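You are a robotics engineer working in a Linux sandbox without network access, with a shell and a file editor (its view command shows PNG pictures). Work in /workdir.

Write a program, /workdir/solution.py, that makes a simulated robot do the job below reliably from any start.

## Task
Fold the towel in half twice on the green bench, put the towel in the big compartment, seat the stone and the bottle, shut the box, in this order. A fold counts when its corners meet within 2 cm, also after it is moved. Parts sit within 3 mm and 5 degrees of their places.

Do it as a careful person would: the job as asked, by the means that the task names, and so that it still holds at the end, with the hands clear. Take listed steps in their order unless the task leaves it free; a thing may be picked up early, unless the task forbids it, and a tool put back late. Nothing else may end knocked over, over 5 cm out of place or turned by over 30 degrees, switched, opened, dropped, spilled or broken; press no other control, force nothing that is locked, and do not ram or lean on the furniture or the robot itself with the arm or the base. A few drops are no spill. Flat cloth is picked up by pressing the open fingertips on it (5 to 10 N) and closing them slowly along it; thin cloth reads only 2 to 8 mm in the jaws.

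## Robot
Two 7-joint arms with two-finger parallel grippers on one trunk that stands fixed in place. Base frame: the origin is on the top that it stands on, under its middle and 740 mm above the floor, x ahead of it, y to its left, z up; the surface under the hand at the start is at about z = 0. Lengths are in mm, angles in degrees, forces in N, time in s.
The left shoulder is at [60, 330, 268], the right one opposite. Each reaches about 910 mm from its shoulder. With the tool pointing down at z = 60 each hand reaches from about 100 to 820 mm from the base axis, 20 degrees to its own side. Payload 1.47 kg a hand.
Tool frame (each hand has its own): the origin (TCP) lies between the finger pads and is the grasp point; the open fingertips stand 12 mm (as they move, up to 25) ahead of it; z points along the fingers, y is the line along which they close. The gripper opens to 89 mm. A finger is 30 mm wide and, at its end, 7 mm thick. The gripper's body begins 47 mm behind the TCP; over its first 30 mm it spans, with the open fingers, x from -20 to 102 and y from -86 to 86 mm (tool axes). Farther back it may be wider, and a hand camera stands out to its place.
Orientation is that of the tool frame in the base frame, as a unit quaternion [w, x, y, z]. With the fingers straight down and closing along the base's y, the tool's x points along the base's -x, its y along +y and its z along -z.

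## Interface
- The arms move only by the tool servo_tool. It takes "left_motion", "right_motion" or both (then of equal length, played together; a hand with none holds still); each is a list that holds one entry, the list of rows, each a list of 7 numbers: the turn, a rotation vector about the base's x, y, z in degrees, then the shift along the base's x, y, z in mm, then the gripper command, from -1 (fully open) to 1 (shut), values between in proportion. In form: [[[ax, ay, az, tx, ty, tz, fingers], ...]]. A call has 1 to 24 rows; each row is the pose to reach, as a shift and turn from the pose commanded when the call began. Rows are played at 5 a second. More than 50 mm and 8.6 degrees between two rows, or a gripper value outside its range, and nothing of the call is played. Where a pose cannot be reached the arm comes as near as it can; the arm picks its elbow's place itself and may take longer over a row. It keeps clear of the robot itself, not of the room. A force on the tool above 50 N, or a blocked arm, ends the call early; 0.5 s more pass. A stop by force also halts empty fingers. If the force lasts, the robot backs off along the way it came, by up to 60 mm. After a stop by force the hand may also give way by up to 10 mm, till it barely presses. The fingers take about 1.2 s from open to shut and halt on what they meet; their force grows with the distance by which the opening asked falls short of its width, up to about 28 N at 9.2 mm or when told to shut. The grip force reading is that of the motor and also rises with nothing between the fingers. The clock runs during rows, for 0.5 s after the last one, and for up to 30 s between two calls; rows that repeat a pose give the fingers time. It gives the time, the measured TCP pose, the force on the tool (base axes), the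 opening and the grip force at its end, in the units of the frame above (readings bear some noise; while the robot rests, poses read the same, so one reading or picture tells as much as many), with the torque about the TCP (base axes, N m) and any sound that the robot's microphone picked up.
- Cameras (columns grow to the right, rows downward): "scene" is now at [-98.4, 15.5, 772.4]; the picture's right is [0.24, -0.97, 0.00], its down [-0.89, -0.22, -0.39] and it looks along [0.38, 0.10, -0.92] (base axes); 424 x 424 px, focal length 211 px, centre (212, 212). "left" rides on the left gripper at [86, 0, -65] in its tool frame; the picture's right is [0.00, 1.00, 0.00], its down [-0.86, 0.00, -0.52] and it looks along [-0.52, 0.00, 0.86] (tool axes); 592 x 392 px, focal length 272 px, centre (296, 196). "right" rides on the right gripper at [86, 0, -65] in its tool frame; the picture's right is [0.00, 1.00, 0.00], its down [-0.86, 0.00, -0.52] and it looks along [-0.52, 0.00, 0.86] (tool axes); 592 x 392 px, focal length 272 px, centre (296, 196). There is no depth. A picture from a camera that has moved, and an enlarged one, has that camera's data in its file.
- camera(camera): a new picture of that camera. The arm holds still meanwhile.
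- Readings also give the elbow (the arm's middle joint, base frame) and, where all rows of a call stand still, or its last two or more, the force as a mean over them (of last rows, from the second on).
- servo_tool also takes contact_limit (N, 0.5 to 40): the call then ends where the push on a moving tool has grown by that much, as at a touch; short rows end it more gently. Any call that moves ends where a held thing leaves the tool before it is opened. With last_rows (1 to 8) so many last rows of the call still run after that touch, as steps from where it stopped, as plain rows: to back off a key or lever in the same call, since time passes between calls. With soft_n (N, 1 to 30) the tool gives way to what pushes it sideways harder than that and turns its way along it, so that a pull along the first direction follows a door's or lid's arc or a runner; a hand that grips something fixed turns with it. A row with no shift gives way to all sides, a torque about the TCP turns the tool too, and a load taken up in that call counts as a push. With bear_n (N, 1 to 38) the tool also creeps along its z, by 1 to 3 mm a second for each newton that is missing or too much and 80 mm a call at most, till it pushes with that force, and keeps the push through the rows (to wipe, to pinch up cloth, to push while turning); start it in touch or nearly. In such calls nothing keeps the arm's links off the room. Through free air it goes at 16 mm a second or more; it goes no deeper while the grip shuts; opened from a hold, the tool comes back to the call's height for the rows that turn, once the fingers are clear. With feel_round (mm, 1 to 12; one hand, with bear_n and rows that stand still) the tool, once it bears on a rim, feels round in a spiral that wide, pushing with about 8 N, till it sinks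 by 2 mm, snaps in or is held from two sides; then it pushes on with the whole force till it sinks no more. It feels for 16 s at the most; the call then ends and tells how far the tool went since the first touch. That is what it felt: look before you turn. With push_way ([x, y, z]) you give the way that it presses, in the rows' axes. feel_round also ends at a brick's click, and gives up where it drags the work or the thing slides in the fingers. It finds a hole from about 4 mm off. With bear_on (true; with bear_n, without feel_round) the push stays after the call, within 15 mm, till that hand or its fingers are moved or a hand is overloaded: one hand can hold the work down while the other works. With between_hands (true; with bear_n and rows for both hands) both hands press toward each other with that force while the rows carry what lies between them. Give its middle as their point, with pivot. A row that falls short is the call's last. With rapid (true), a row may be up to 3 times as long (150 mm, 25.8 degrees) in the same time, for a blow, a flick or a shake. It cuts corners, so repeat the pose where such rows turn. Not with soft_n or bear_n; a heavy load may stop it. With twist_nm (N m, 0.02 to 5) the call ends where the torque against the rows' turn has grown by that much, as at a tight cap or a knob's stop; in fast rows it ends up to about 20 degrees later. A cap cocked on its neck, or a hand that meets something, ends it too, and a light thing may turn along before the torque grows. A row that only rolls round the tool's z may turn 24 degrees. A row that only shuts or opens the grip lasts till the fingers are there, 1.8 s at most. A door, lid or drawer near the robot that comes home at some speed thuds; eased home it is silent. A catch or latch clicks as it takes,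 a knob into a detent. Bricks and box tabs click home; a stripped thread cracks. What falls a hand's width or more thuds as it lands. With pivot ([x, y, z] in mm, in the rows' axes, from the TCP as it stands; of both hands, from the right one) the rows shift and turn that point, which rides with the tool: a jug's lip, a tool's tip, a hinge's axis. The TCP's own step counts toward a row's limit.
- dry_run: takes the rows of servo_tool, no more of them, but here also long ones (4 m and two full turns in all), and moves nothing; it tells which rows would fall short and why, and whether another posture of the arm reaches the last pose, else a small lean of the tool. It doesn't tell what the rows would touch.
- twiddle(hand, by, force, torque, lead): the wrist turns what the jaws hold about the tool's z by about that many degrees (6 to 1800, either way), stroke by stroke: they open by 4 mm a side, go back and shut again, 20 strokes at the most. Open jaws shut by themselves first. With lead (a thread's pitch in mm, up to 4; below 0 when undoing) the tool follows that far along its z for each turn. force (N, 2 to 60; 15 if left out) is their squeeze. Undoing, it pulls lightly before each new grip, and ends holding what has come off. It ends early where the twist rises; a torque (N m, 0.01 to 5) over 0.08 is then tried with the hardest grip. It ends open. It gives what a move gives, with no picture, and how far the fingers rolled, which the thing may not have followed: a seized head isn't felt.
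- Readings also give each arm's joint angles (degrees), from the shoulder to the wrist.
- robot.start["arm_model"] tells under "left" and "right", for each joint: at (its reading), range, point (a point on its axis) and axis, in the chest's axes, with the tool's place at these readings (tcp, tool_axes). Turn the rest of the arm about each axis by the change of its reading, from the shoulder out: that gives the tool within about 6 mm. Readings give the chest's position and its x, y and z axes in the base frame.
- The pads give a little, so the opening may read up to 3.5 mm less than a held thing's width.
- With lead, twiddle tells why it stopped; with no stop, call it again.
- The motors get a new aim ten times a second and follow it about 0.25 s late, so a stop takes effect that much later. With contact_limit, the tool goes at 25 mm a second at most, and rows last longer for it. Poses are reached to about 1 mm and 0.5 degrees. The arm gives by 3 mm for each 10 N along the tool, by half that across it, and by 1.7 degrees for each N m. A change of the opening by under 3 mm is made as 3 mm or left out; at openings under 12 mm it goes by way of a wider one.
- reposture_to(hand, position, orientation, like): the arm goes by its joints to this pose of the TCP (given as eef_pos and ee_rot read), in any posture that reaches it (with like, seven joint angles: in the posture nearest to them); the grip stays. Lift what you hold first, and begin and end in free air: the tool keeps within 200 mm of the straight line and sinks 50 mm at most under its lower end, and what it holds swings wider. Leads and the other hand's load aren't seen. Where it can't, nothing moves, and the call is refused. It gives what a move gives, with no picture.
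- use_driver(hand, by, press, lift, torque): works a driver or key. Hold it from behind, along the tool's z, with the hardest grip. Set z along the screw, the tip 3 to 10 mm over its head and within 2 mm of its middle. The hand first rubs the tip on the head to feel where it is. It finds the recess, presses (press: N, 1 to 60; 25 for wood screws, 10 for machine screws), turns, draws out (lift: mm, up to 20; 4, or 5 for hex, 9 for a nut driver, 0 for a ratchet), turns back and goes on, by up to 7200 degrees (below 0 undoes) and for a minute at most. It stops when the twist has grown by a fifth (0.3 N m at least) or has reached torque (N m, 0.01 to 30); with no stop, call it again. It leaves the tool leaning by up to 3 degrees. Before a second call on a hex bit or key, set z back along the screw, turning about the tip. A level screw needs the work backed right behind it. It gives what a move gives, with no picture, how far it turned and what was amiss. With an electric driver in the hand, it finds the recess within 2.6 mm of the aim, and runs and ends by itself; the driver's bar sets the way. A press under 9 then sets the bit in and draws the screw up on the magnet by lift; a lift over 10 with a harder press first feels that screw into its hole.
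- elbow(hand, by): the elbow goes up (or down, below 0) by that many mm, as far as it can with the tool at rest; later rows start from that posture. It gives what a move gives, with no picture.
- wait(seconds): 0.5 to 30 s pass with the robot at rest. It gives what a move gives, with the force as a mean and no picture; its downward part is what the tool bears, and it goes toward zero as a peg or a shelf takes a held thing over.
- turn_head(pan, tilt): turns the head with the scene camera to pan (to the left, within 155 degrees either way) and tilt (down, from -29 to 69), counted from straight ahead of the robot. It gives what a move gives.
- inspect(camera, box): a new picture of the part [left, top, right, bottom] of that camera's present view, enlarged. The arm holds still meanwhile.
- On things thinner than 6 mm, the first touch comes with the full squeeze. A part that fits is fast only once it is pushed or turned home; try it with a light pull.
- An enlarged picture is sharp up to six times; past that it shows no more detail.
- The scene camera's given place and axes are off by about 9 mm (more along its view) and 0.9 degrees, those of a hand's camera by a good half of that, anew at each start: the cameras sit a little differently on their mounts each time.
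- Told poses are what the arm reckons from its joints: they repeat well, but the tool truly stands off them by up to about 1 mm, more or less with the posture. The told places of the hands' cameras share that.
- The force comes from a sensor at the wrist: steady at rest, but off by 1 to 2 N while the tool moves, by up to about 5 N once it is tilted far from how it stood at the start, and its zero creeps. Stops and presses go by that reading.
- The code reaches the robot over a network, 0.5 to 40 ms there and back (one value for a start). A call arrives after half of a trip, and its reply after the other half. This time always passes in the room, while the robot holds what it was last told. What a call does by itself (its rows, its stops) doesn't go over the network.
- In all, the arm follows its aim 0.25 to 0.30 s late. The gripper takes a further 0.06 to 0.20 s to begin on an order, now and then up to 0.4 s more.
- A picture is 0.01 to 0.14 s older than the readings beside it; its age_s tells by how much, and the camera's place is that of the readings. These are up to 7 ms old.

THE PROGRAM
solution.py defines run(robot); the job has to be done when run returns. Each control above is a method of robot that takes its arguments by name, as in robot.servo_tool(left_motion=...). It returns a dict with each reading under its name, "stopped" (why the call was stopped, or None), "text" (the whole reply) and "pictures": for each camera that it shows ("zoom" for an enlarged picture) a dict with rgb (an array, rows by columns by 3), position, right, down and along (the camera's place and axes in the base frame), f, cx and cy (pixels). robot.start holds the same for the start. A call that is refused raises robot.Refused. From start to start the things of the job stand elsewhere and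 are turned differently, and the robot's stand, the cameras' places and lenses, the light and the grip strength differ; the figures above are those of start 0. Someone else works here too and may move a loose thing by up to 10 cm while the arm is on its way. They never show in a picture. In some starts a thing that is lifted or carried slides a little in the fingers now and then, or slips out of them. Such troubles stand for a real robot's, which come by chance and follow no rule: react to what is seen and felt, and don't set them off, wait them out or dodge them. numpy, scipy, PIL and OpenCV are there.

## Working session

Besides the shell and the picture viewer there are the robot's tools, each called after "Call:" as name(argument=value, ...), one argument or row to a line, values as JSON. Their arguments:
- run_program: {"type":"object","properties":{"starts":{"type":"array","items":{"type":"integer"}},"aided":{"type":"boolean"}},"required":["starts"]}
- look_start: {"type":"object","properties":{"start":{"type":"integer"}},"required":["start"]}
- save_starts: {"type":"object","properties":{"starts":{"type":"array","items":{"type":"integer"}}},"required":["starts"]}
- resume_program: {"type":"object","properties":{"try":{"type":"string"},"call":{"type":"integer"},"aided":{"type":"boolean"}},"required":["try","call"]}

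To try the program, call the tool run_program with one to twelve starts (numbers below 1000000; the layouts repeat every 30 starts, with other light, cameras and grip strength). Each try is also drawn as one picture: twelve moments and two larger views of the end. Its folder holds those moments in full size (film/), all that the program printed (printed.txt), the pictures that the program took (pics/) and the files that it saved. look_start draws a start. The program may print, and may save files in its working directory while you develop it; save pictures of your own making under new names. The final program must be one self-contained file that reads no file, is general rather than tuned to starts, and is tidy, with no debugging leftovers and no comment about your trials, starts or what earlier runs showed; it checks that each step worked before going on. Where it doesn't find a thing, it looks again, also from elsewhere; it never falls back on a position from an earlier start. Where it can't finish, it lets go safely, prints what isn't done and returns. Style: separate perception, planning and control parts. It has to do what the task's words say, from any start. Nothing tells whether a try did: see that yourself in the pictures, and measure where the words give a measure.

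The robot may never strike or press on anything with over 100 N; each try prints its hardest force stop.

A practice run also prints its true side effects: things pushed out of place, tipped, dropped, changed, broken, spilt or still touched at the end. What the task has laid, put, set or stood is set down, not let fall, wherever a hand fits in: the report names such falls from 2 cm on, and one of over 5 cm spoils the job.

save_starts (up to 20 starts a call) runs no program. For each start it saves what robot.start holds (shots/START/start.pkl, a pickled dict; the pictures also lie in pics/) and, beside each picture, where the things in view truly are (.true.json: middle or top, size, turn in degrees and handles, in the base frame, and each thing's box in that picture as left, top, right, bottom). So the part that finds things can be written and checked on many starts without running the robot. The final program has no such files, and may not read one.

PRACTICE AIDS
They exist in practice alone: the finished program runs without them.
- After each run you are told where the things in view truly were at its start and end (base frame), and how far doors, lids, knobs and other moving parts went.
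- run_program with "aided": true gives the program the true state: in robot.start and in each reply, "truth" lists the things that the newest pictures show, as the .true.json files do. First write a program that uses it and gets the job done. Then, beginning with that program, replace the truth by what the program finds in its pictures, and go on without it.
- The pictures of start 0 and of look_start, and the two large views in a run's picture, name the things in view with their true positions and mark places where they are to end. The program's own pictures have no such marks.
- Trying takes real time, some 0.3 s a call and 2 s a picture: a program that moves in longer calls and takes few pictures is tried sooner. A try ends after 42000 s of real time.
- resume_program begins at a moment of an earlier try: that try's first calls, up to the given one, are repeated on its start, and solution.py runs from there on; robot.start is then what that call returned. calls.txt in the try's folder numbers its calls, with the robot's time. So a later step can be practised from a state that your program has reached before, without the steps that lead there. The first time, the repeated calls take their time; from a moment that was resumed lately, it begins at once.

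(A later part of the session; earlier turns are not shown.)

View /workdir/dev/m.png

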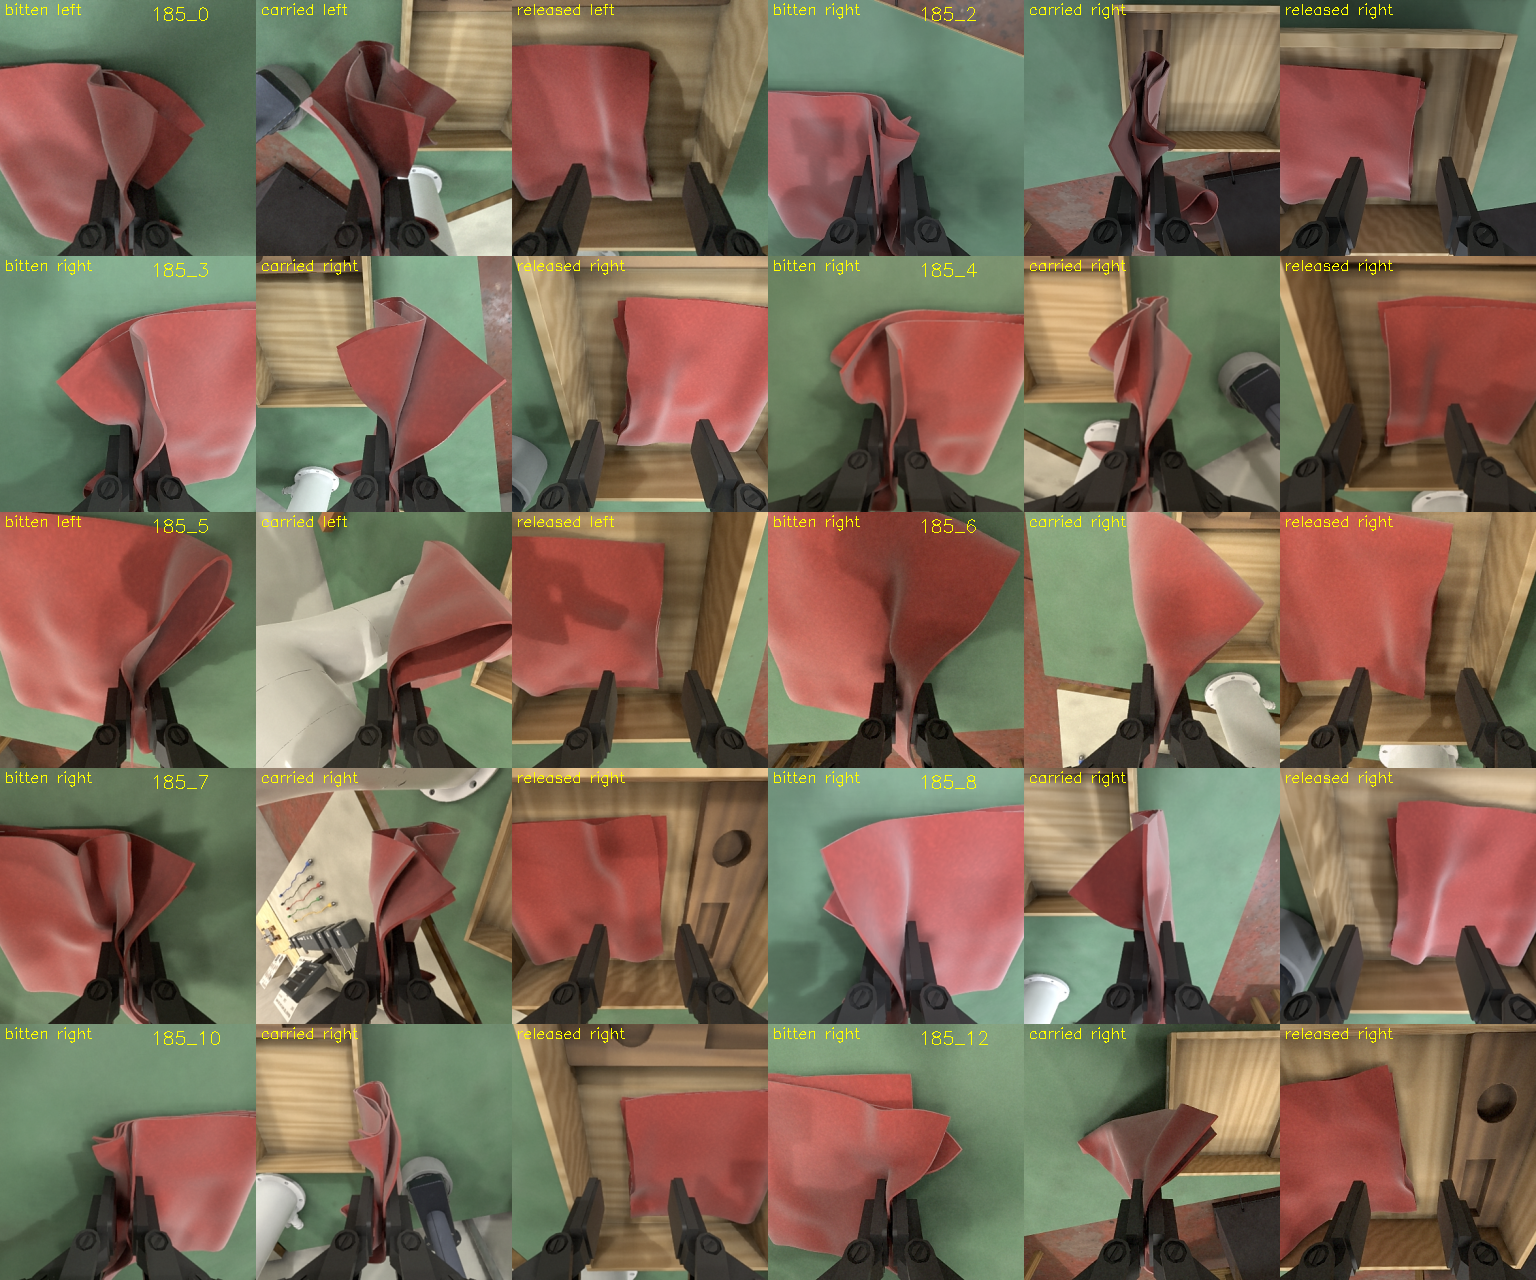

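```bash
cd /workdir && python3 - <<'E'
s=open('dev/e70.py').read()
s=s[s.index('BITES["stow"]'):s.index('def _stow')]
s=s.replace('(PIN - 68, 34.0), (PIN - 76, 14.0)','(PIN - 76, 45.0), (PIN - 72, 14.0)')
open('dev/e71.py','w').write('''FIRST, LANE = (56.0, 55.0) if START in (0, 3, 4, 6, 8, 15) else (48.0, 45.0)
PIN = FIRST - 8
FLIP_AIM = (7.0, 3.0)
'''+s+'''
def _stow(self, course):
    st = course.station; side = _S['side']; hand = self.hands[0]
    lay = [np.c_[placed(s, 0., side * (75 - LANE)), s[:, 3:]] for s in [course.carry[-1], *course.lay]]
    def at(along, h): return np.c_[placed(st, along, side * (75 - LANE))[None], [h], [0.]]
    for k in range(3):
        high = (START // 2 + k) % 2
        peek2("carried", self)
        self._glide(lay[1:4] + ([at(PIN - 74, 40.)] if high else [at(PIN - 92, 52.), at(PIN - 90, 30.), at(PIN - 72, 14.)]), 16.0, settle=1)
        self._check_grip()
        self._release(STOW); peek2("released", self); tw("rH_" if high else "rL_", st)
        fr = placed(st, -45., side * 50.)[None]; self._glide([PAT.state(fr, 0., 80.)], 20.); self._play([self.state], [0.])
        self._glide([PAT.state(fr, 0., 45.)], 20.); self._glide([PAT.state(fr, 0., 10.)], 6., contact_limit=6.)
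        self._glide([self._at_height(80.0)], 15.0); peek2("patted", self); D = tw("patted", st)
        if k == 2 or D[5] > 90: break
        K = Rect(st[:2], st[2], (0, 0)).inward(KK()); rub = BITES["stow"]
        fr = placed(st, max(K[:, 0].min() - 8, -66.) + FIRST / 2, np.median(K[:, 1]) - side * LANE)[None]
        self._glide([rub.state(fr, FIRST, 80.)], 20.); self._play([self.state], [FIRST])
        self._rub(fr, self._level(fr, rub, self._touch(fr, rub))); self._play([self.state] * 3); note("bitten", [(self.arms.width(hand), 0)])
        self._glide([at(10., 70.), at(60., 150.), at(60., 225.), lay[0]], 25., settle=2)
    return STOW, st
Folder._stow = _stow
LIMIT = 900
''')
E
sh dev/b.sh dev/cloth.py dev/nop.py dev/var.py dev/e71.py; python3 dev/chk.py; python3 dev/fa.py 185; grep -E "landed|peeled|released|bitten" runs/185_start12/log.txt | cut -c1-150 | sed -n 3,9p; sed -n '166,172p' runs/185_start7/calls.txt; grep -B3 -A2 "STOP" runs/185_start7/log.txt | cut -c1-150
```

```text
185_0 w5.3 B(0,5) rel -5,-4,4 -14,-6,16 =21 wip -6,-6,3 -12,-6,7 =16 =16
185_2 w6.0 B(-2,-8) rel 3,4,13 -10,-5,12 =18 wip 5,3,7 -9,-6,6 =16 =16
185_4 w6.8 B(4,4) rel -10,4,10 -3,-4,9 =14 wip -9,4,9 -2,-4,7 =13 =13
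185_6 w5.6 B(5,6) rel 4,4,4 -2,0,9 =10 wip 4,3,4 -2,-1,7 =9 =9
185_8 w6.1 B(0,2) rel -8,-4,9 -15,0,10 =18 wip -8,-4,6 -16,-2,8 =17 =17
185_10 w7.7 B(-1,0) rel -4,-2,4 -14,-2,7 =15 wip -3,-2,4 -13,-2,7 =15 =15
185_12 w6.5 B(1,-3) rel 34,16,1 16,8,3 =36 wip 34,14,1 23,8,1 =38 =38
185_16 w6.9 B(-1,3) rel 6,12,4 -4,-4,10 =18 wip 5,11,4 -5,-3,9 =17 =17
185_3 w6.4 B(2,5) rel -1,0,5 -8,6,8 =13 wip -2,-2,3 -8,3,6 =11 =11
185_5 w7.2 B(2,1) rel 6,6,5 -4,0,11 =13 wip 5,4,5 -4,0,10 =11 =11
185_7 w7.2 B(3,6) rel 6,-11,2 2,-7,6 =14 wip 4,-10,1 2,-8,6 =14 =14
185_15 w6.4 B(1,-4) rel 6,3,9 -4,1,13 =13 wip 7,4,7 -4,0,11 =12 =12
[214 332s] TOWEL bitten top 28 [[285,72,1],[6,58,8],[10,65,11],[287,74,2]] 9 282
[214 332s] bitten [(6.5, 18.0)]
[216 335s] TOWEL peeled 0.00 top 144 [[278,68,1],[122,65,120],[127,69,123],[278,71,2]] 8 196
[221 340s] TOWEL landed -0 top 55 [[-4,-2,1],[-54,-6,16],[-33,-3,11],[-3,1,3]] 21 53
[226 346s] TOWEL released top 18 [[-4,-2,1],[13,-8,3],[30,-16,1],[-3,1,3]] 18 36
[255 383s] TOWEL bitten top 32 [[22,-72,1],[1,-60,14],[-5,-46,14],[21,-74,3]] 15 40
[255 383s] bitten [(2.5, 28.1)]
166 258.9 s camera
167 260.6 s servo_tool
168 262.3 s reposture_to
169 262.3 s camera
170 263.9 s servo_tool
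171 265.1 s servo_tool
172 266.4 s servo_tool
[139 223s] TOWEL halved top 11 [[2,-152,1],[-30,147,1],[-26,150,3],[-2,-149,3]] 6 303
[156 243s] folded? [ 7.2 11.2] 0.98
[156 243s] TOWEL seen halve top 11 [[2,-152,1],[-30,147,1],[-26,150,3],[-2,-149,3]] 6 303
[170 262s] STOP servo_tool stopped in row 3 (left hand): the held thing left the tool
[170 264s] TROUBLE stopped in row 3 (left hand): the held thing left the tool; the commanded pose is now the measured one
[172 266s] COURSE Stroke(kind='flip', offsets=(-75.0,), width=150.0, length=np.float64(310.05299474875324)) (Jaw(hand='left', side=1, lean=0.0),) 13.5
```

Call:
run_program(
  starts=[0,2,3,4,5,6,7,8,10,12,15,16],
  aided=true,
)

```text
start 0: the program ran to its end; ended at 478 s after 317 calls; force stops 1, the hardest at 50 N; side effects: none; picture: runs/186_start0/film.png
truly, at the start (base frame, mm): towel middle [200.0, 112.0, 16.0], its own corners [[180.0, 106.0, 1.0], [164.0, 37.0, 12.0], [151.0, 84.0, 24.0], [236.0, 231.0, 1.0]], 26% lying open; green bench top [274.0, 112.0, 0.0], turned -90.0 degrees; big compartment top [255.0, -162.0, 6.0], turned -37.0 degrees; cleaning kit box middle [273.0, -138.0, 31.0], turned -37.0 degrees; oilstone middle [38.0, 120.0, 13.0], turned 157.0 degrees; dropper bottle middle [71.0, 542.0, 23.0], turned 163.0 degrees; kit box lid middle [284.0, 424.0, 20.0], turned -29.0 degrees
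truly, at the end (base frame, mm): towel middle [256.0, -151.0, 13.0], its own corners [[355.0, -147.0, 27.0], [326.0, -147.0, 7.0], [351.0, -149.0, 11.0], [356.0, -149.0, 19.0]], 25% lying open; green bench top [274.0, 112.0, 0.0], turned -90.0 degrees; big compartment top [257.0, -167.0, 6.0], turned -37.0 degrees; cleaning kit box middle [276.0, -142.0, 31.0], turned -37.0 degrees; kit box lid middle [300.0, 591.0, 20.0], turned 91.0 degrees; red plug middle [93.0, -855.0, 7.0], turned 0.0 degrees
!a posture was refused: it |halve|8|flip|10|!stopped in row 4 (left han|35|16|min

start 2: the program ran to its end; ended at 512 s after 336 calls; force stops 0; side effects: none; picture: runs/186_start2/film.png
truly, at the start (base frame, mm): towel middle [263.0, -210.0, 16.0], its own corners [[285.0, -199.0, 1.0], [306.0, -176.0, 23.0], [284.0, -136.0, 14.0], [218.0, -295.0, 1.0]], 28% lying open; green bench top [126.0, -187.0, 0.0], turned 89.0 degrees; big compartment top [328.0, 191.0, 6.0], turned 164.0 degrees; cleaning kit box middle [320.0, 162.0, 31.0], turned 164.0 degrees; oilstone middle [425.0, -170.0, 13.0], turned -143.0 degrees; dropper bottle middle [346.0, -352.0, 23.0], turned -98.0 degrees; kit box lid middle [41.0, -532.0, 20.0], turned 89.0 degrees
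truly, at the end (base frame, mm): towel middle [336.0, 191.0, 15.0], its own corners [[416.0, 246.0, 7.0], [365.0, 177.0, 7.0], [428.0, 255.0, 9.0], [428.0, 257.0, 8.0]], 28% lying open; green bench top [126.0, -187.0, 0.0], turned 89.0 degrees; big compartment top [331.0, 196.0, 6.0], turned 165.0 degrees; cleaning kit box middle [323.0, 166.0, 31.0], turned 165.0 degrees; oilstone middle [365.0, -651.0, 13.0], turned 82.0 degrees; dropper bottle middle [258.0, -685.0, 23.0], turned -98.0 degrees; kit box lid middle [41.0, -532.0, 20.0], turned 89.0 degrees
shift|!hem of T stands across fin|halve|3|flip|16|stow|102|19|min

start 3: the program ran to its end; ended at 400 s after 264 calls; force stops 0; side effects: none; picture: runs/186_start3/film.png
truly, at the start (base frame, mm): towel middle [317.0, -187.0, 16.0], its own corners [[339.0, -185.0, 1.0], [356.0, -121.0, 7.0], [337.0, -122.0, 7.0], [261.0, -284.0, 1.0]], 29% lying open; green bench top [196.0, -212.0, 0.0], turned 95.0 degrees; big compartment top [252.0, 51.0, 6.0], turned -15.0 degrees; cleaning kit box middle [260.0, 81.0, 31.0], turned -15.0 degrees; oilstone middle [355.0, -324.0, 13.0], turned -89.0 degrees; dropper bottle middle [453.0, -502.0, 23.0], turned -139.0 degrees; kit box lid middle [170.0, -620.0, 20.0], turned -135.0 degrees
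truly, at the end (base frame, mm): towel middle [317.0, 64.0, 32.0], its own corners [[411.0, 149.0, 18.0], [300.0, -27.0, 8.0], [287.0, -39.0, 7.0], [414.0, 148.0, 15.0]], 24% lying open; green bench top [196.0, -212.0, 0.0], turned 95.0 degrees; big compartment top [252.0, 51.0, 6.0], turned -15.0 degrees; cleaning kit box middle [260.0, 81.0, 31.0], turned -15.0 degrees; oilstone middle [441.0, -643.0, 13.0], turned 91.0 degrees; dropper bottle middle [453.0, -502.0, 23.0], turned -139.0 degrees; kit box lid middle [170.0, -620.0, 20.0], turned -135.0 degrees
shift|halve|10|flip|14|stow|226|14|min

start 4: the program ran to its end; ended at 506 s after 331 calls; force stops 0; side effects: none; picture: runs/186_start4/film.png
truly, at the start (base frame, mm): towel middle [258.0, -100.0, 17.0], its own corners [[274.0, -101.0, 1.0], [311.0, -44.0, 6.0], [302.0, -35.0, 6.0], [199.0, -192.0, 1.0]], 26% lying open; green bench top [172.0, -148.0, 0.0], turned 93.0 degrees; big compartment top [274.0, 177.0, 6.0], turned -132.0 degrees; cleaning kit box middle [297.0, 156.0, 31.0], turned -132.0 degrees; oilstone middle [435.0, -209.0, 13.0], turned 27.0 degrees; dropper bottle middle [230.0, -328.0, 23.0], turned -27.0 degrees; kit box lid middle [255.0, -597.0, 20.0], turned 80.0 degrees
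truly, at the end (base frame, mm): towel middle [297.0, 189.0, 13.0], its own corners [[401.0, 195.0, 11.0], [381.0, 187.0, 7.0], [385.0, 196.0, 7.0], [398.0, 198.0, 7.0]], 26% lying open; green bench top [172.0, -148.0, 0.0], turned 93.0 degrees; big compartment top [276.0, 183.0, 6.0], turned -133.0 degrees; cleaning kit box middle [299.0, 162.0, 31.0], turned -133.0 degrees; oilstone middle [-24.0, -622.0, 13.0], turned -63.0 degrees; dropper bottle middle [41.0, -549.0, 23.0], turned -118.0 degrees; kit box lid middle [255.0, -597.0, 20.0], turned 80.0 degrees
!second corner of T was not|halve|7|flip|10|stow|22|19|min

start 5: the program ran to its end; ended at 497 s after 302 calls; force stops 1, the hardest at 50 N; side effects: none; picture: runs/186_start5/film.png
truly, at the start (base frame, mm): towel middle [252.0, 42.0, 18.0], its own corners [[270.0, 50.0, 1.0], [282.0, 113.0, 26.0], [289.0, 98.0, 42.0], [212.0, -70.0, 1.0]], 26% lying open; green bench top [150.0, 38.0, 0.0], turned 96.0 degrees; big compartment top [295.0, 355.0, 6.0], turned -2.0 degrees; cleaning kit box middle [296.0, 386.0, 31.0], turned -2.0 degrees; oilstone middle [411.0, -6.0, 13.0], turned 30.0 degrees; dropper bottle middle [412.0, -352.0, 23.0], turned 126.0 degrees; kit box lid middle [335.0, -181.0, 20.0], turned 96.0 degrees
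truly, at the end (base frame, mm): towel middle [378.0, -2.0, 2.0], its own corners [[457.0, -151.0, 6.0], [462.0, -148.0, 2.0], [444.0, 154.0, 1.0], [449.0, 148.0, 1.0]], 51% lying open; green bench top [150.0, 38.0, 0.0], turned 96.0 degrees; big compartment top [295.0, 355.0, 6.0], turned -2.0 degrees; cleaning kit box middle [296.0, 386.0, 31.0], turned -2.0 degrees; dropper bottle middle [412.0, -352.0, 23.0], turned 126.0 degrees; kit box lid middle [281.0, -364.0, 20.0], turned 7.0 degrees
!stopped in row 5 (left han|halve|8|305|18|min

start 6: the program ran to its end; ended at 555 s after 367 calls; force stops 0; side effects: none; picture: runs/186_start6/film.png
truly, at the start (base frame, mm): towel middle [362.0, -228.0, 15.0], its own corners [[379.0, -208.0, 1.0], [401.0, -161.0, 12.0], [402.0, -211.0, 26.0], [313.0, -344.0, 1.0]], 28% lying open; green bench top [199.0, -209.0, 0.0], turned 96.0 degrees; big compartment top [193.0, 124.0, 6.0], turned -162.0 degrees; cleaning kit box middle [203.0, 95.0, 31.0], turned -162.0 degrees; oilstone middle [477.0, -340.0, 13.0], turned -31.0 degrees; dropper bottle middle [473.0, -469.0, 23.0], turned -20.0 degrees; kit box lid middle [307.0, -517.0, 20.0], turned 172.0 degrees
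truly, at the end (base frame, mm): towel middle [417.0, -192.0, 3.0], its own corners [[560.0, -110.0, 0.0], [545.0, -121.0, 3.0], [415.0, -354.0, 1.0], [390.0, -362.0, 1.0]], 52% lying open; green bench top [199.0, -209.0, 0.0], turned 96.0 degrees; big compartment top [193.0, 124.0, 6.0], turned -162.0 degrees; cleaning kit box middle [203.0, 95.0, 31.0], turned -162.0 degrees; oilstone middle [51.0, -611.0, 13.0], turned 104.0 degrees; dropper bottle middle [495.0, -672.0, 23.0], turned -24.0 degrees; kit box lid middle [276.0, -614.0, 20.0], turned -68.0 degrees
halve|6|flip|162|!hem of T stands across fin|halve|26|304|20|min

start 7: the program ran to its end; ended at 373 s after 244 calls; force stops 0; side effects: none; picture: runs/186_start7/film.png
truly, at the start (base frame, mm): towel middle [245.0, 151.0, 14.0], its own corners [[224.0, 144.0, 1.0], [199.0, 108.0, 24.0], [198.0, 90.0, 19.0], [312.0, 257.0, 1.0]], 29% lying open; green bench top [304.0, 104.0, 0.0], turned -94.0 degrees; big compartment top [284.0, -271.0, 6.0], turned -39.0 degrees; cleaning kit box middle [303.0, -247.0, 31.0], turned -39.0 degrees; oilstone middle [70.0, 151.0, 13.0], turned 37.0 degrees; kit box lid middle [407.0, 464.0, 20.0], turned -141.0 degrees
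truly, at the end (base frame, mm): towel middle [263.0, -286.0, 20.0], its own corners [[282.0, -171.0, 10.0], [231.0, -269.0, 7.0], [264.0, -189.0, 7.0], [270.0, -172.0, 7.0]], 25% lying open; green bench top [304.0, 104.0, 0.0], turned -94.0 degrees; big compartment top [284.0, -271.0, 6.0], turned -39.0 degrees; cleaning kit box middle [303.0, -247.0, 31.0], turned -39.0 degrees; oilstone middle [70.0, 151.0, 13.0], turned 37.0 degrees; kit box lid middle [514.0, 550.0, 20.0], turned -96.0 degrees
halve|7|flip|11|stow|111|14|min

start 8: the program ran to its end; ended at 535 s after 349 calls; force stops 0; side effects: none; picture: runs/186_start8/film.png
truly, at the start (base frame, mm): towel middle [220.0, -145.0, 15.0], its own corners [[241.0, -145.0, 1.0], [281.0, -96.0, 4.0], [270.0, -136.0, 23.0], [138.0, -231.0, 1.0]], 28% lying open; green bench top [175.0, -183.0, 0.0], turned 95.0 degrees; big compartment top [188.0, 89.0, 6.0], turned 7.0 degrees; cleaning kit box middle [184.0, 120.0, 31.0], turned 7.0 degrees; oilstone middle [387.0, -29.0, 13.0], turned -171.0 degrees; dropper bottle middle [503.0, -595.0, 23.0], turned -45.0 degrees; kit box lid middle [301.0, -436.0, 20.0], turned 86.0 degrees
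truly, at the end (base frame, mm): towel middle [192.0, 95.0, 14.0], its own corners [[95.0, 156.0, 15.0], [211.0, 171.0, 7.0], [209.0, 171.0, 8.0], [90.0, 116.0, 7.0]], 32% lying open; green bench top [175.0, -183.0, 0.0], turned 95.0 degrees; big compartment top [188.0, 91.0, 6.0], turned 9.0 degrees; cleaning kit box middle [183.0, 121.0, 31.0], turned 9.0 degrees; oilstone middle [95.0, -651.0, 13.0], turned -126.0 degrees; dropper bottle middle [503.0, -595.0, 23.0], turned -45.0 degrees; kit box lid middle [83.0, -509.0, 20.0], turned 102.0 degrees
!a posture was refused: it |shift|halve|5|flip|12|stow|133|19|min

start 10: the program ran to its end; ended at 425 s after 295 calls; force stops 0; side effects: none; picture: runs/186_start10/film.png
truly, at the start (base frame, mm): towel middle [313.0, -142.0, 18.0], its own corners [[331.0, -134.0, 1.0], [345.0, -89.0, 25.0], [344.0, -82.0, 29.0], [264.0, -241.0, 1.0]], 26% lying open; green bench top [162.0, -165.0, 0.0], turned 87.0 degrees; big compartment top [221.0, 153.0, 6.0], turned -110.0 degrees; cleaning kit box middle [250.0, 142.0, 31.0], turned -110.0 degrees; oilstone middle [295.0, -299.0, 13.0], turned -113.0 degrees; dropper bottle middle [298.0, -406.0, 23.0], turned -178.0 degrees; kit box lid middle [95.0, -567.0, 20.0], turned -38.0 degrees
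truly, at the end (base frame, mm): towel middle [226.0, 141.0, 16.0], its own corners [[312.0, 200.0, 21.0], [260.0, 95.0, 7.0], [318.0, 194.0, 7.0], [320.0, 199.0, 9.0]], 25% lying open; green bench top [162.0, -165.0, 0.0], turned 87.0 degrees; big compartment top [221.0, 156.0, 6.0], turned -110.0 degrees; cleaning kit box middle [250.0, 146.0, 31.0], turned -110.0 degrees; kit box lid middle [95.0, -567.0, 20.0], turned -38.0 degrees
!bottle is not in fingers|halve|4|flip|12|stow|120|16|min

start 12: the program ran to its end; ended at 418 s after 271 calls; force stops 0; side effects: none; picture: runs/186_start12/film.png
truly, at the start (base frame, mm): towel middle [312.0, -173.0, 17.0], its own corners [[333.0, -167.0, 1.0], [371.0, -119.0, 12.0], [370.0, -162.0, 26.0], [246.0, -274.0, 1.0]], 27% lying open; green bench top [161.0, -174.0, 0.0], turned 87.0 degrees; big compartment top [312.0, 158.0, 6.0], turned -18.0 degrees; cleaning kit box middle [322.0, 188.0, 31.0], turned -18.0 degrees; oilstone middle [182.0, -347.0, 13.0], turned 22.0 degrees; dropper bottle middle [434.0, -297.0, 23.0], turned -116.0 degrees; kit box lid middle [151.0, -562.0, 20.0], turned -164.0 degrees
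truly, at the end (base frame, mm): towel middle [301.0, 94.0, 25.0], its own corners [[292.0, 57.0, 1.0], [261.0, 237.0, 13.0], [265.0, 240.0, 8.0], [303.0, 54.0, 1.0]], 36% lying open; green bench top [161.0, -174.0, 0.0], turned 87.0 degrees; big compartment top [312.0, 158.0, 6.0], turned -18.0 degrees; cleaning kit box middle [322.0, 188.0, 31.0], turned -18.0 degrees; oilstone middle [182.0, -347.0, 13.0], turned 22.0 degrees; kit box lid middle [151.0, -562.0, 20.0], turned -164.0 degrees; blue plug middle [477.0, 771.0, 7.0], turned 177.0 degrees
shift|halve|3|flip|38|stow|190|14|min

start 15: the program ran to its end; ended at 389 s after 260 calls; force stops 0; side effects: none; picture: runs/186_start15/film.png
truly, at the start (base frame, mm): towel middle [230.0, -130.0, 16.0], its own corners [[249.0, -126.0, 1.0], [281.0, -99.0, 27.0], [282.0, -97.0, 27.0], [157.0, -223.0, 1.0]], 26% lying open; green bench top [156.0, -174.0, 0.0], turned 96.0 degrees; big compartment top [244.0, 143.0, 6.0], turned 128.0 degrees; cleaning kit box middle [220.0, 124.0, 31.0], turned 128.0 degrees; oilstone middle [446.0, -339.0, 13.0], turned -32.0 degrees; dropper bottle middle [192.0, -363.0, 23.0], turned 122.0 degrees; kit box lid middle [327.0, -545.0, 20.0], turned 85.0 degrees
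truly, at the end (base frame, mm): towel middle [211.0, 93.0, 20.0], its own corners [[331.0, 116.0, 9.0], [253.0, 64.0, 11.0], [282.0, 53.0, 21.0], [335.0, 117.0, 7.0]], 31% lying open; green bench top [156.0, -174.0, 0.0], turned 96.0 degrees; big compartment top [244.0, 143.0, 6.0], turned 128.0 degrees; cleaning kit box middle [220.0, 124.0, 31.0], turned 128.0 degrees; oilstone middle [61.0, -609.0, 13.0], turned -77.0 degrees; kit box lid middle [327.0, -545.0, 20.0], turned 85.0 degrees
shift|halve|4|flip|14|stow|98|13|min

start 16: the program ran to its end; ended at 508 s after 328 calls; force stops 0; side effects: none; picture: runs/186_start16/film.png
truly, at the start (base frame, mm): towel middle [292.0, -169.0, 16.0], its own corners [[313.0, -167.0, 1.0], [352.0, -137.0, 18.0], [347.0, -132.0, 24.0], [219.0, -271.0, 1.0]], 28% lying open; green bench top [201.0, -202.0, 0.0], turned 94.0 degrees; big compartment top [217.0, 79.0, 6.0], turned -149.0 degrees; cleaning kit box middle [233.0, 52.0, 31.0], turned -149.0 degrees; oilstone middle [459.0, -191.0, 13.0], turned -173.0 degrees; dropper bottle middle [413.0, -310.0, 23.0], turned 96.0 degrees; kit box lid middle [342.0, -531.0, 20.0], turned -152.0 degrees
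truly, at the end (base frame, mm): towel middle [247.0, 31.0, 23.0], its own corners [[245.0, 169.0, 7.0], [291.0, 102.0, 7.0], [291.0, 102.0, 9.0], [272.0, 74.0, 11.0]], 25% lying open; green bench top [201.0, -202.0, 0.0], turned 94.0 degrees; big compartment top [217.0, 83.0, 6.0], turned -150.0 degrees; cleaning kit box middle [232.0, 56.0, 31.0], turned -150.0 degrees; oilstone middle [146.0, -662.0, 13.0], turned -128.0 degrees; dropper bottle middle [42.0, -600.0, 23.0], turned 141.0 degrees; kit box lid middle [365.0, -625.0, 20.0], turned 88.0 degrees
shift|halve|4|flip|14|stow|99|17|min
```

```bash
cd /workdir && ls && ls src dev && wc -l src/* && python3 dev/sa.py "bitten|rH|rL|patt" 186 | cut -c1-200 | head -120
```

```text
dev
pics
runs
shots
solution.py
src
src_v1
src_v2
src_v3
src_v4
src_v5
start0
dev:
__pycache__
air.py
air0.py
all.py
b.sh
bite.py
bite2.py
build.py
calib.py
calib2.py
calib3.py
calib4.py
cat.py
chk.py
cloth.py
colors.py
course9.pkl
cs.py
cu.py
data
e1.py
e10.py
e11.py
e12.py
e2.py
e20.py
e21.py
e22.py
e23.py
e24.py
e3.py
e30.py
e31.py
e32.py
e33.py
e34.py
e35.py
e36.py
e37.py
e38.py
e39.py
e4.py
e40.py
e41.py
e42.py
e43.py
e44.py
e45.py
e46.py
e47.py
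e48.py
e49.py
e5.py
e50.py
e51.py
e52.py
e53.py
e54.py
e55.py
e6.py
e60.py
e61.py
e62.py
e63.py
e64.py
e65.py
e66.py
e67.py
e68.py
e69.py
e7.py
e70.py
e71.py
e8.py
e9.py
ed.py
edge1.py
en.py
fa.py
fake.py
feas.py
fl.py
fs.py
heap.py
hk.py
ho.py
hooks.py
iklog.pkl
iktest.py
kn.py
last.sh
lg.sh
lib.py
logs.sh
m.png
m1.png
m2.png
maps.png
maps.py
maps2.py
mont.py
nop.py
off.py
p1.py
p2.py
pl1.py
queue.json
res.py
rigid.py
sa.py
sc1.py
seen.py
sh.py
show.py
side.py
space.py
st1.py
st2.py
st3.py
stow.py
survey.py
survey0.png
survey1.png
sv.py
t1.py
t2.py
t3.py
t4.py
t5.py
t6.py
tail.py
towels.png
tr0.py
tr1.py
tr2.py
tr3.py
truth.py
tw0.py
tw1.py
tw2.py
var.py
views.py
vs.py
x1.py
x2.py
xl2.py
xlib.py
zv.py
zz.py

src:
a_head.py
b_view.py
c_edges.py
d_towel.py
e_arm.py
f_route.py
g_parts.py
g_strokes.py
h_control.py
i_parts.py
i_unfurl.py
j_folder.py
k_job.py
   251 src/a_head.py
   103 src/b_view.py
   285 src/c_edges.py
   190 src/d_towel.py
   142 src/e_arm.py
    99 src/f_route.py
   142 src/g_parts.py
   604 src/g_strokes.py
   404 src/h_control.py
   191 src/i_parts.py
   123 src/i_unfurl.py
   335 src/j_folder.py
    32 src/k_job.py
  2901 total
186_0 pre 0,-4 1,-2 6,-6 | bit (11,46,7) 4,2,4 4,2,17 28,2,31 =42 w12.8 | rL_ (-70,70,7) -4,3,16 7,10,18 9,9,19 =23 | pat (-76,62,7) -1,11,0 9,18,5 13,18,9 =24 w7.3 | rH_ (-41,58,7) -21,8,0 -32,5,10 -
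186_2 pre 2,2 -5,-1 9,-4 | bit (17,39,12) 1,1,4 3,4,16 10,2,10 =17 w4.0 | rH_ (-57,67,7) -5,3,2 -15,3,5 -4,2,10 =16 | pat (-58,68,7) -5,2,2 -14,3,5 -3,2,10 =16 w5.2 | rL_ (5,43,7) -66,27,0 -75,25,3 -7
186_3 pre -1,9 -5,3 8,6 | bit (11,36,5) -3,6,13 2,4,25 13,14,31 =37 w12.0 | rH_ (136,126,18) 0,3,-3 -214,-68,-11 -197,-59,-11 =226 | pat (136,127,18) 0,3,-3 -214,-69,-11 -199,-59,-10 =226
186_4 pre 0,-1 2,1 9,-3 | bit (14,45,9) 1,3,3 0,2,14 30,-1,30 =42 w12.1 | rL_ (-68,76,7) -6,-2,0 -10,-1,1 -5,-1,7 =11 | pat (-68,76,7) -6,-2,0 -11,-1,1 -6,0,6 =11 w6.5 | rH_ (-54,72,7) -8,0,0 -22,-10,
186_5 
186_6 
186_7 pre -3,-3 -8,7 -6,3 | bit (19,39,1) -2,-7,7 -4,5,20 -3,2,28 =28 w6.8 | rH_ (31,42,7) -83,24,0 -99,31,0 -108,23,2 =110 | pat (31,42,7) -83,24,0 -100,30,0 -108,22,3 =111
186_8 pre 2,-3 4,3 11,3 | bit (11,47,6) 2,0,4 -1,2,13 9,5,28 =30 w11.9 | rL_ (-93,63,7) 3,-3,2 6,5,9 32,10,26 =42 | pat (-95,64,7) 3,-3,2 6,5,5 39,12,7 =41 w4.8 | rH_ (12,79,7) 0,1,2 -81,-17,0 -52,0,3
186_10 pre -1,-4 2,-1 8,-3 | bit (13,42,6) 2,-1,3 2,1,11 13,0,26 =29 w12.8 | rH_ (-74,72,7) -3,-5,1 -1,-1,2 5,-2,7 =10 | pat (-75,72,7) -2,-5,1 -1,0,3 4,-1,7 =9 w6.4 | rL_ (42,57,7) -114,20,0 -117,21,
186_12 pre 1,2 -31,-18 -12,-9 | bit (24,47,1) 2,1,2 -6,-24,23 -3,-20,32 =38 w6.8 | rL_ (101,-14,1) -1,-12,0 -165,82,13 -161,85,17 =189 | pat (101,-14,1) -1,-12,0 -165,83,7 -161,86,12 =190
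186_15 pre 2,-1 3,3 13,4 | bit (13,41,8) 3,4,5 2,7,11 12,10,24 =29 w12.1 | rH_ (42,68,11) -16,27,10 -97,9,-4 -93,7,-2 =98 | pat (42,68,11) -16,27,10 -97,9,-4 -93,7,-2 =98
186_16 pre 0,-1 6,-1 12,-4 | bit (12,38,1) 1,1,4 11,4,31 16,6,19 =33 w8.4 | rL_ (-93,64,7) 1,-1,3 5,2,13 29,5,11 =32 | pat (-93,65,7) -1,-1,2 1,0,15 30,4,9 =32 w2.4 | rH_ (19,76,7) 0,0,2 12,-33,4 -78,
```

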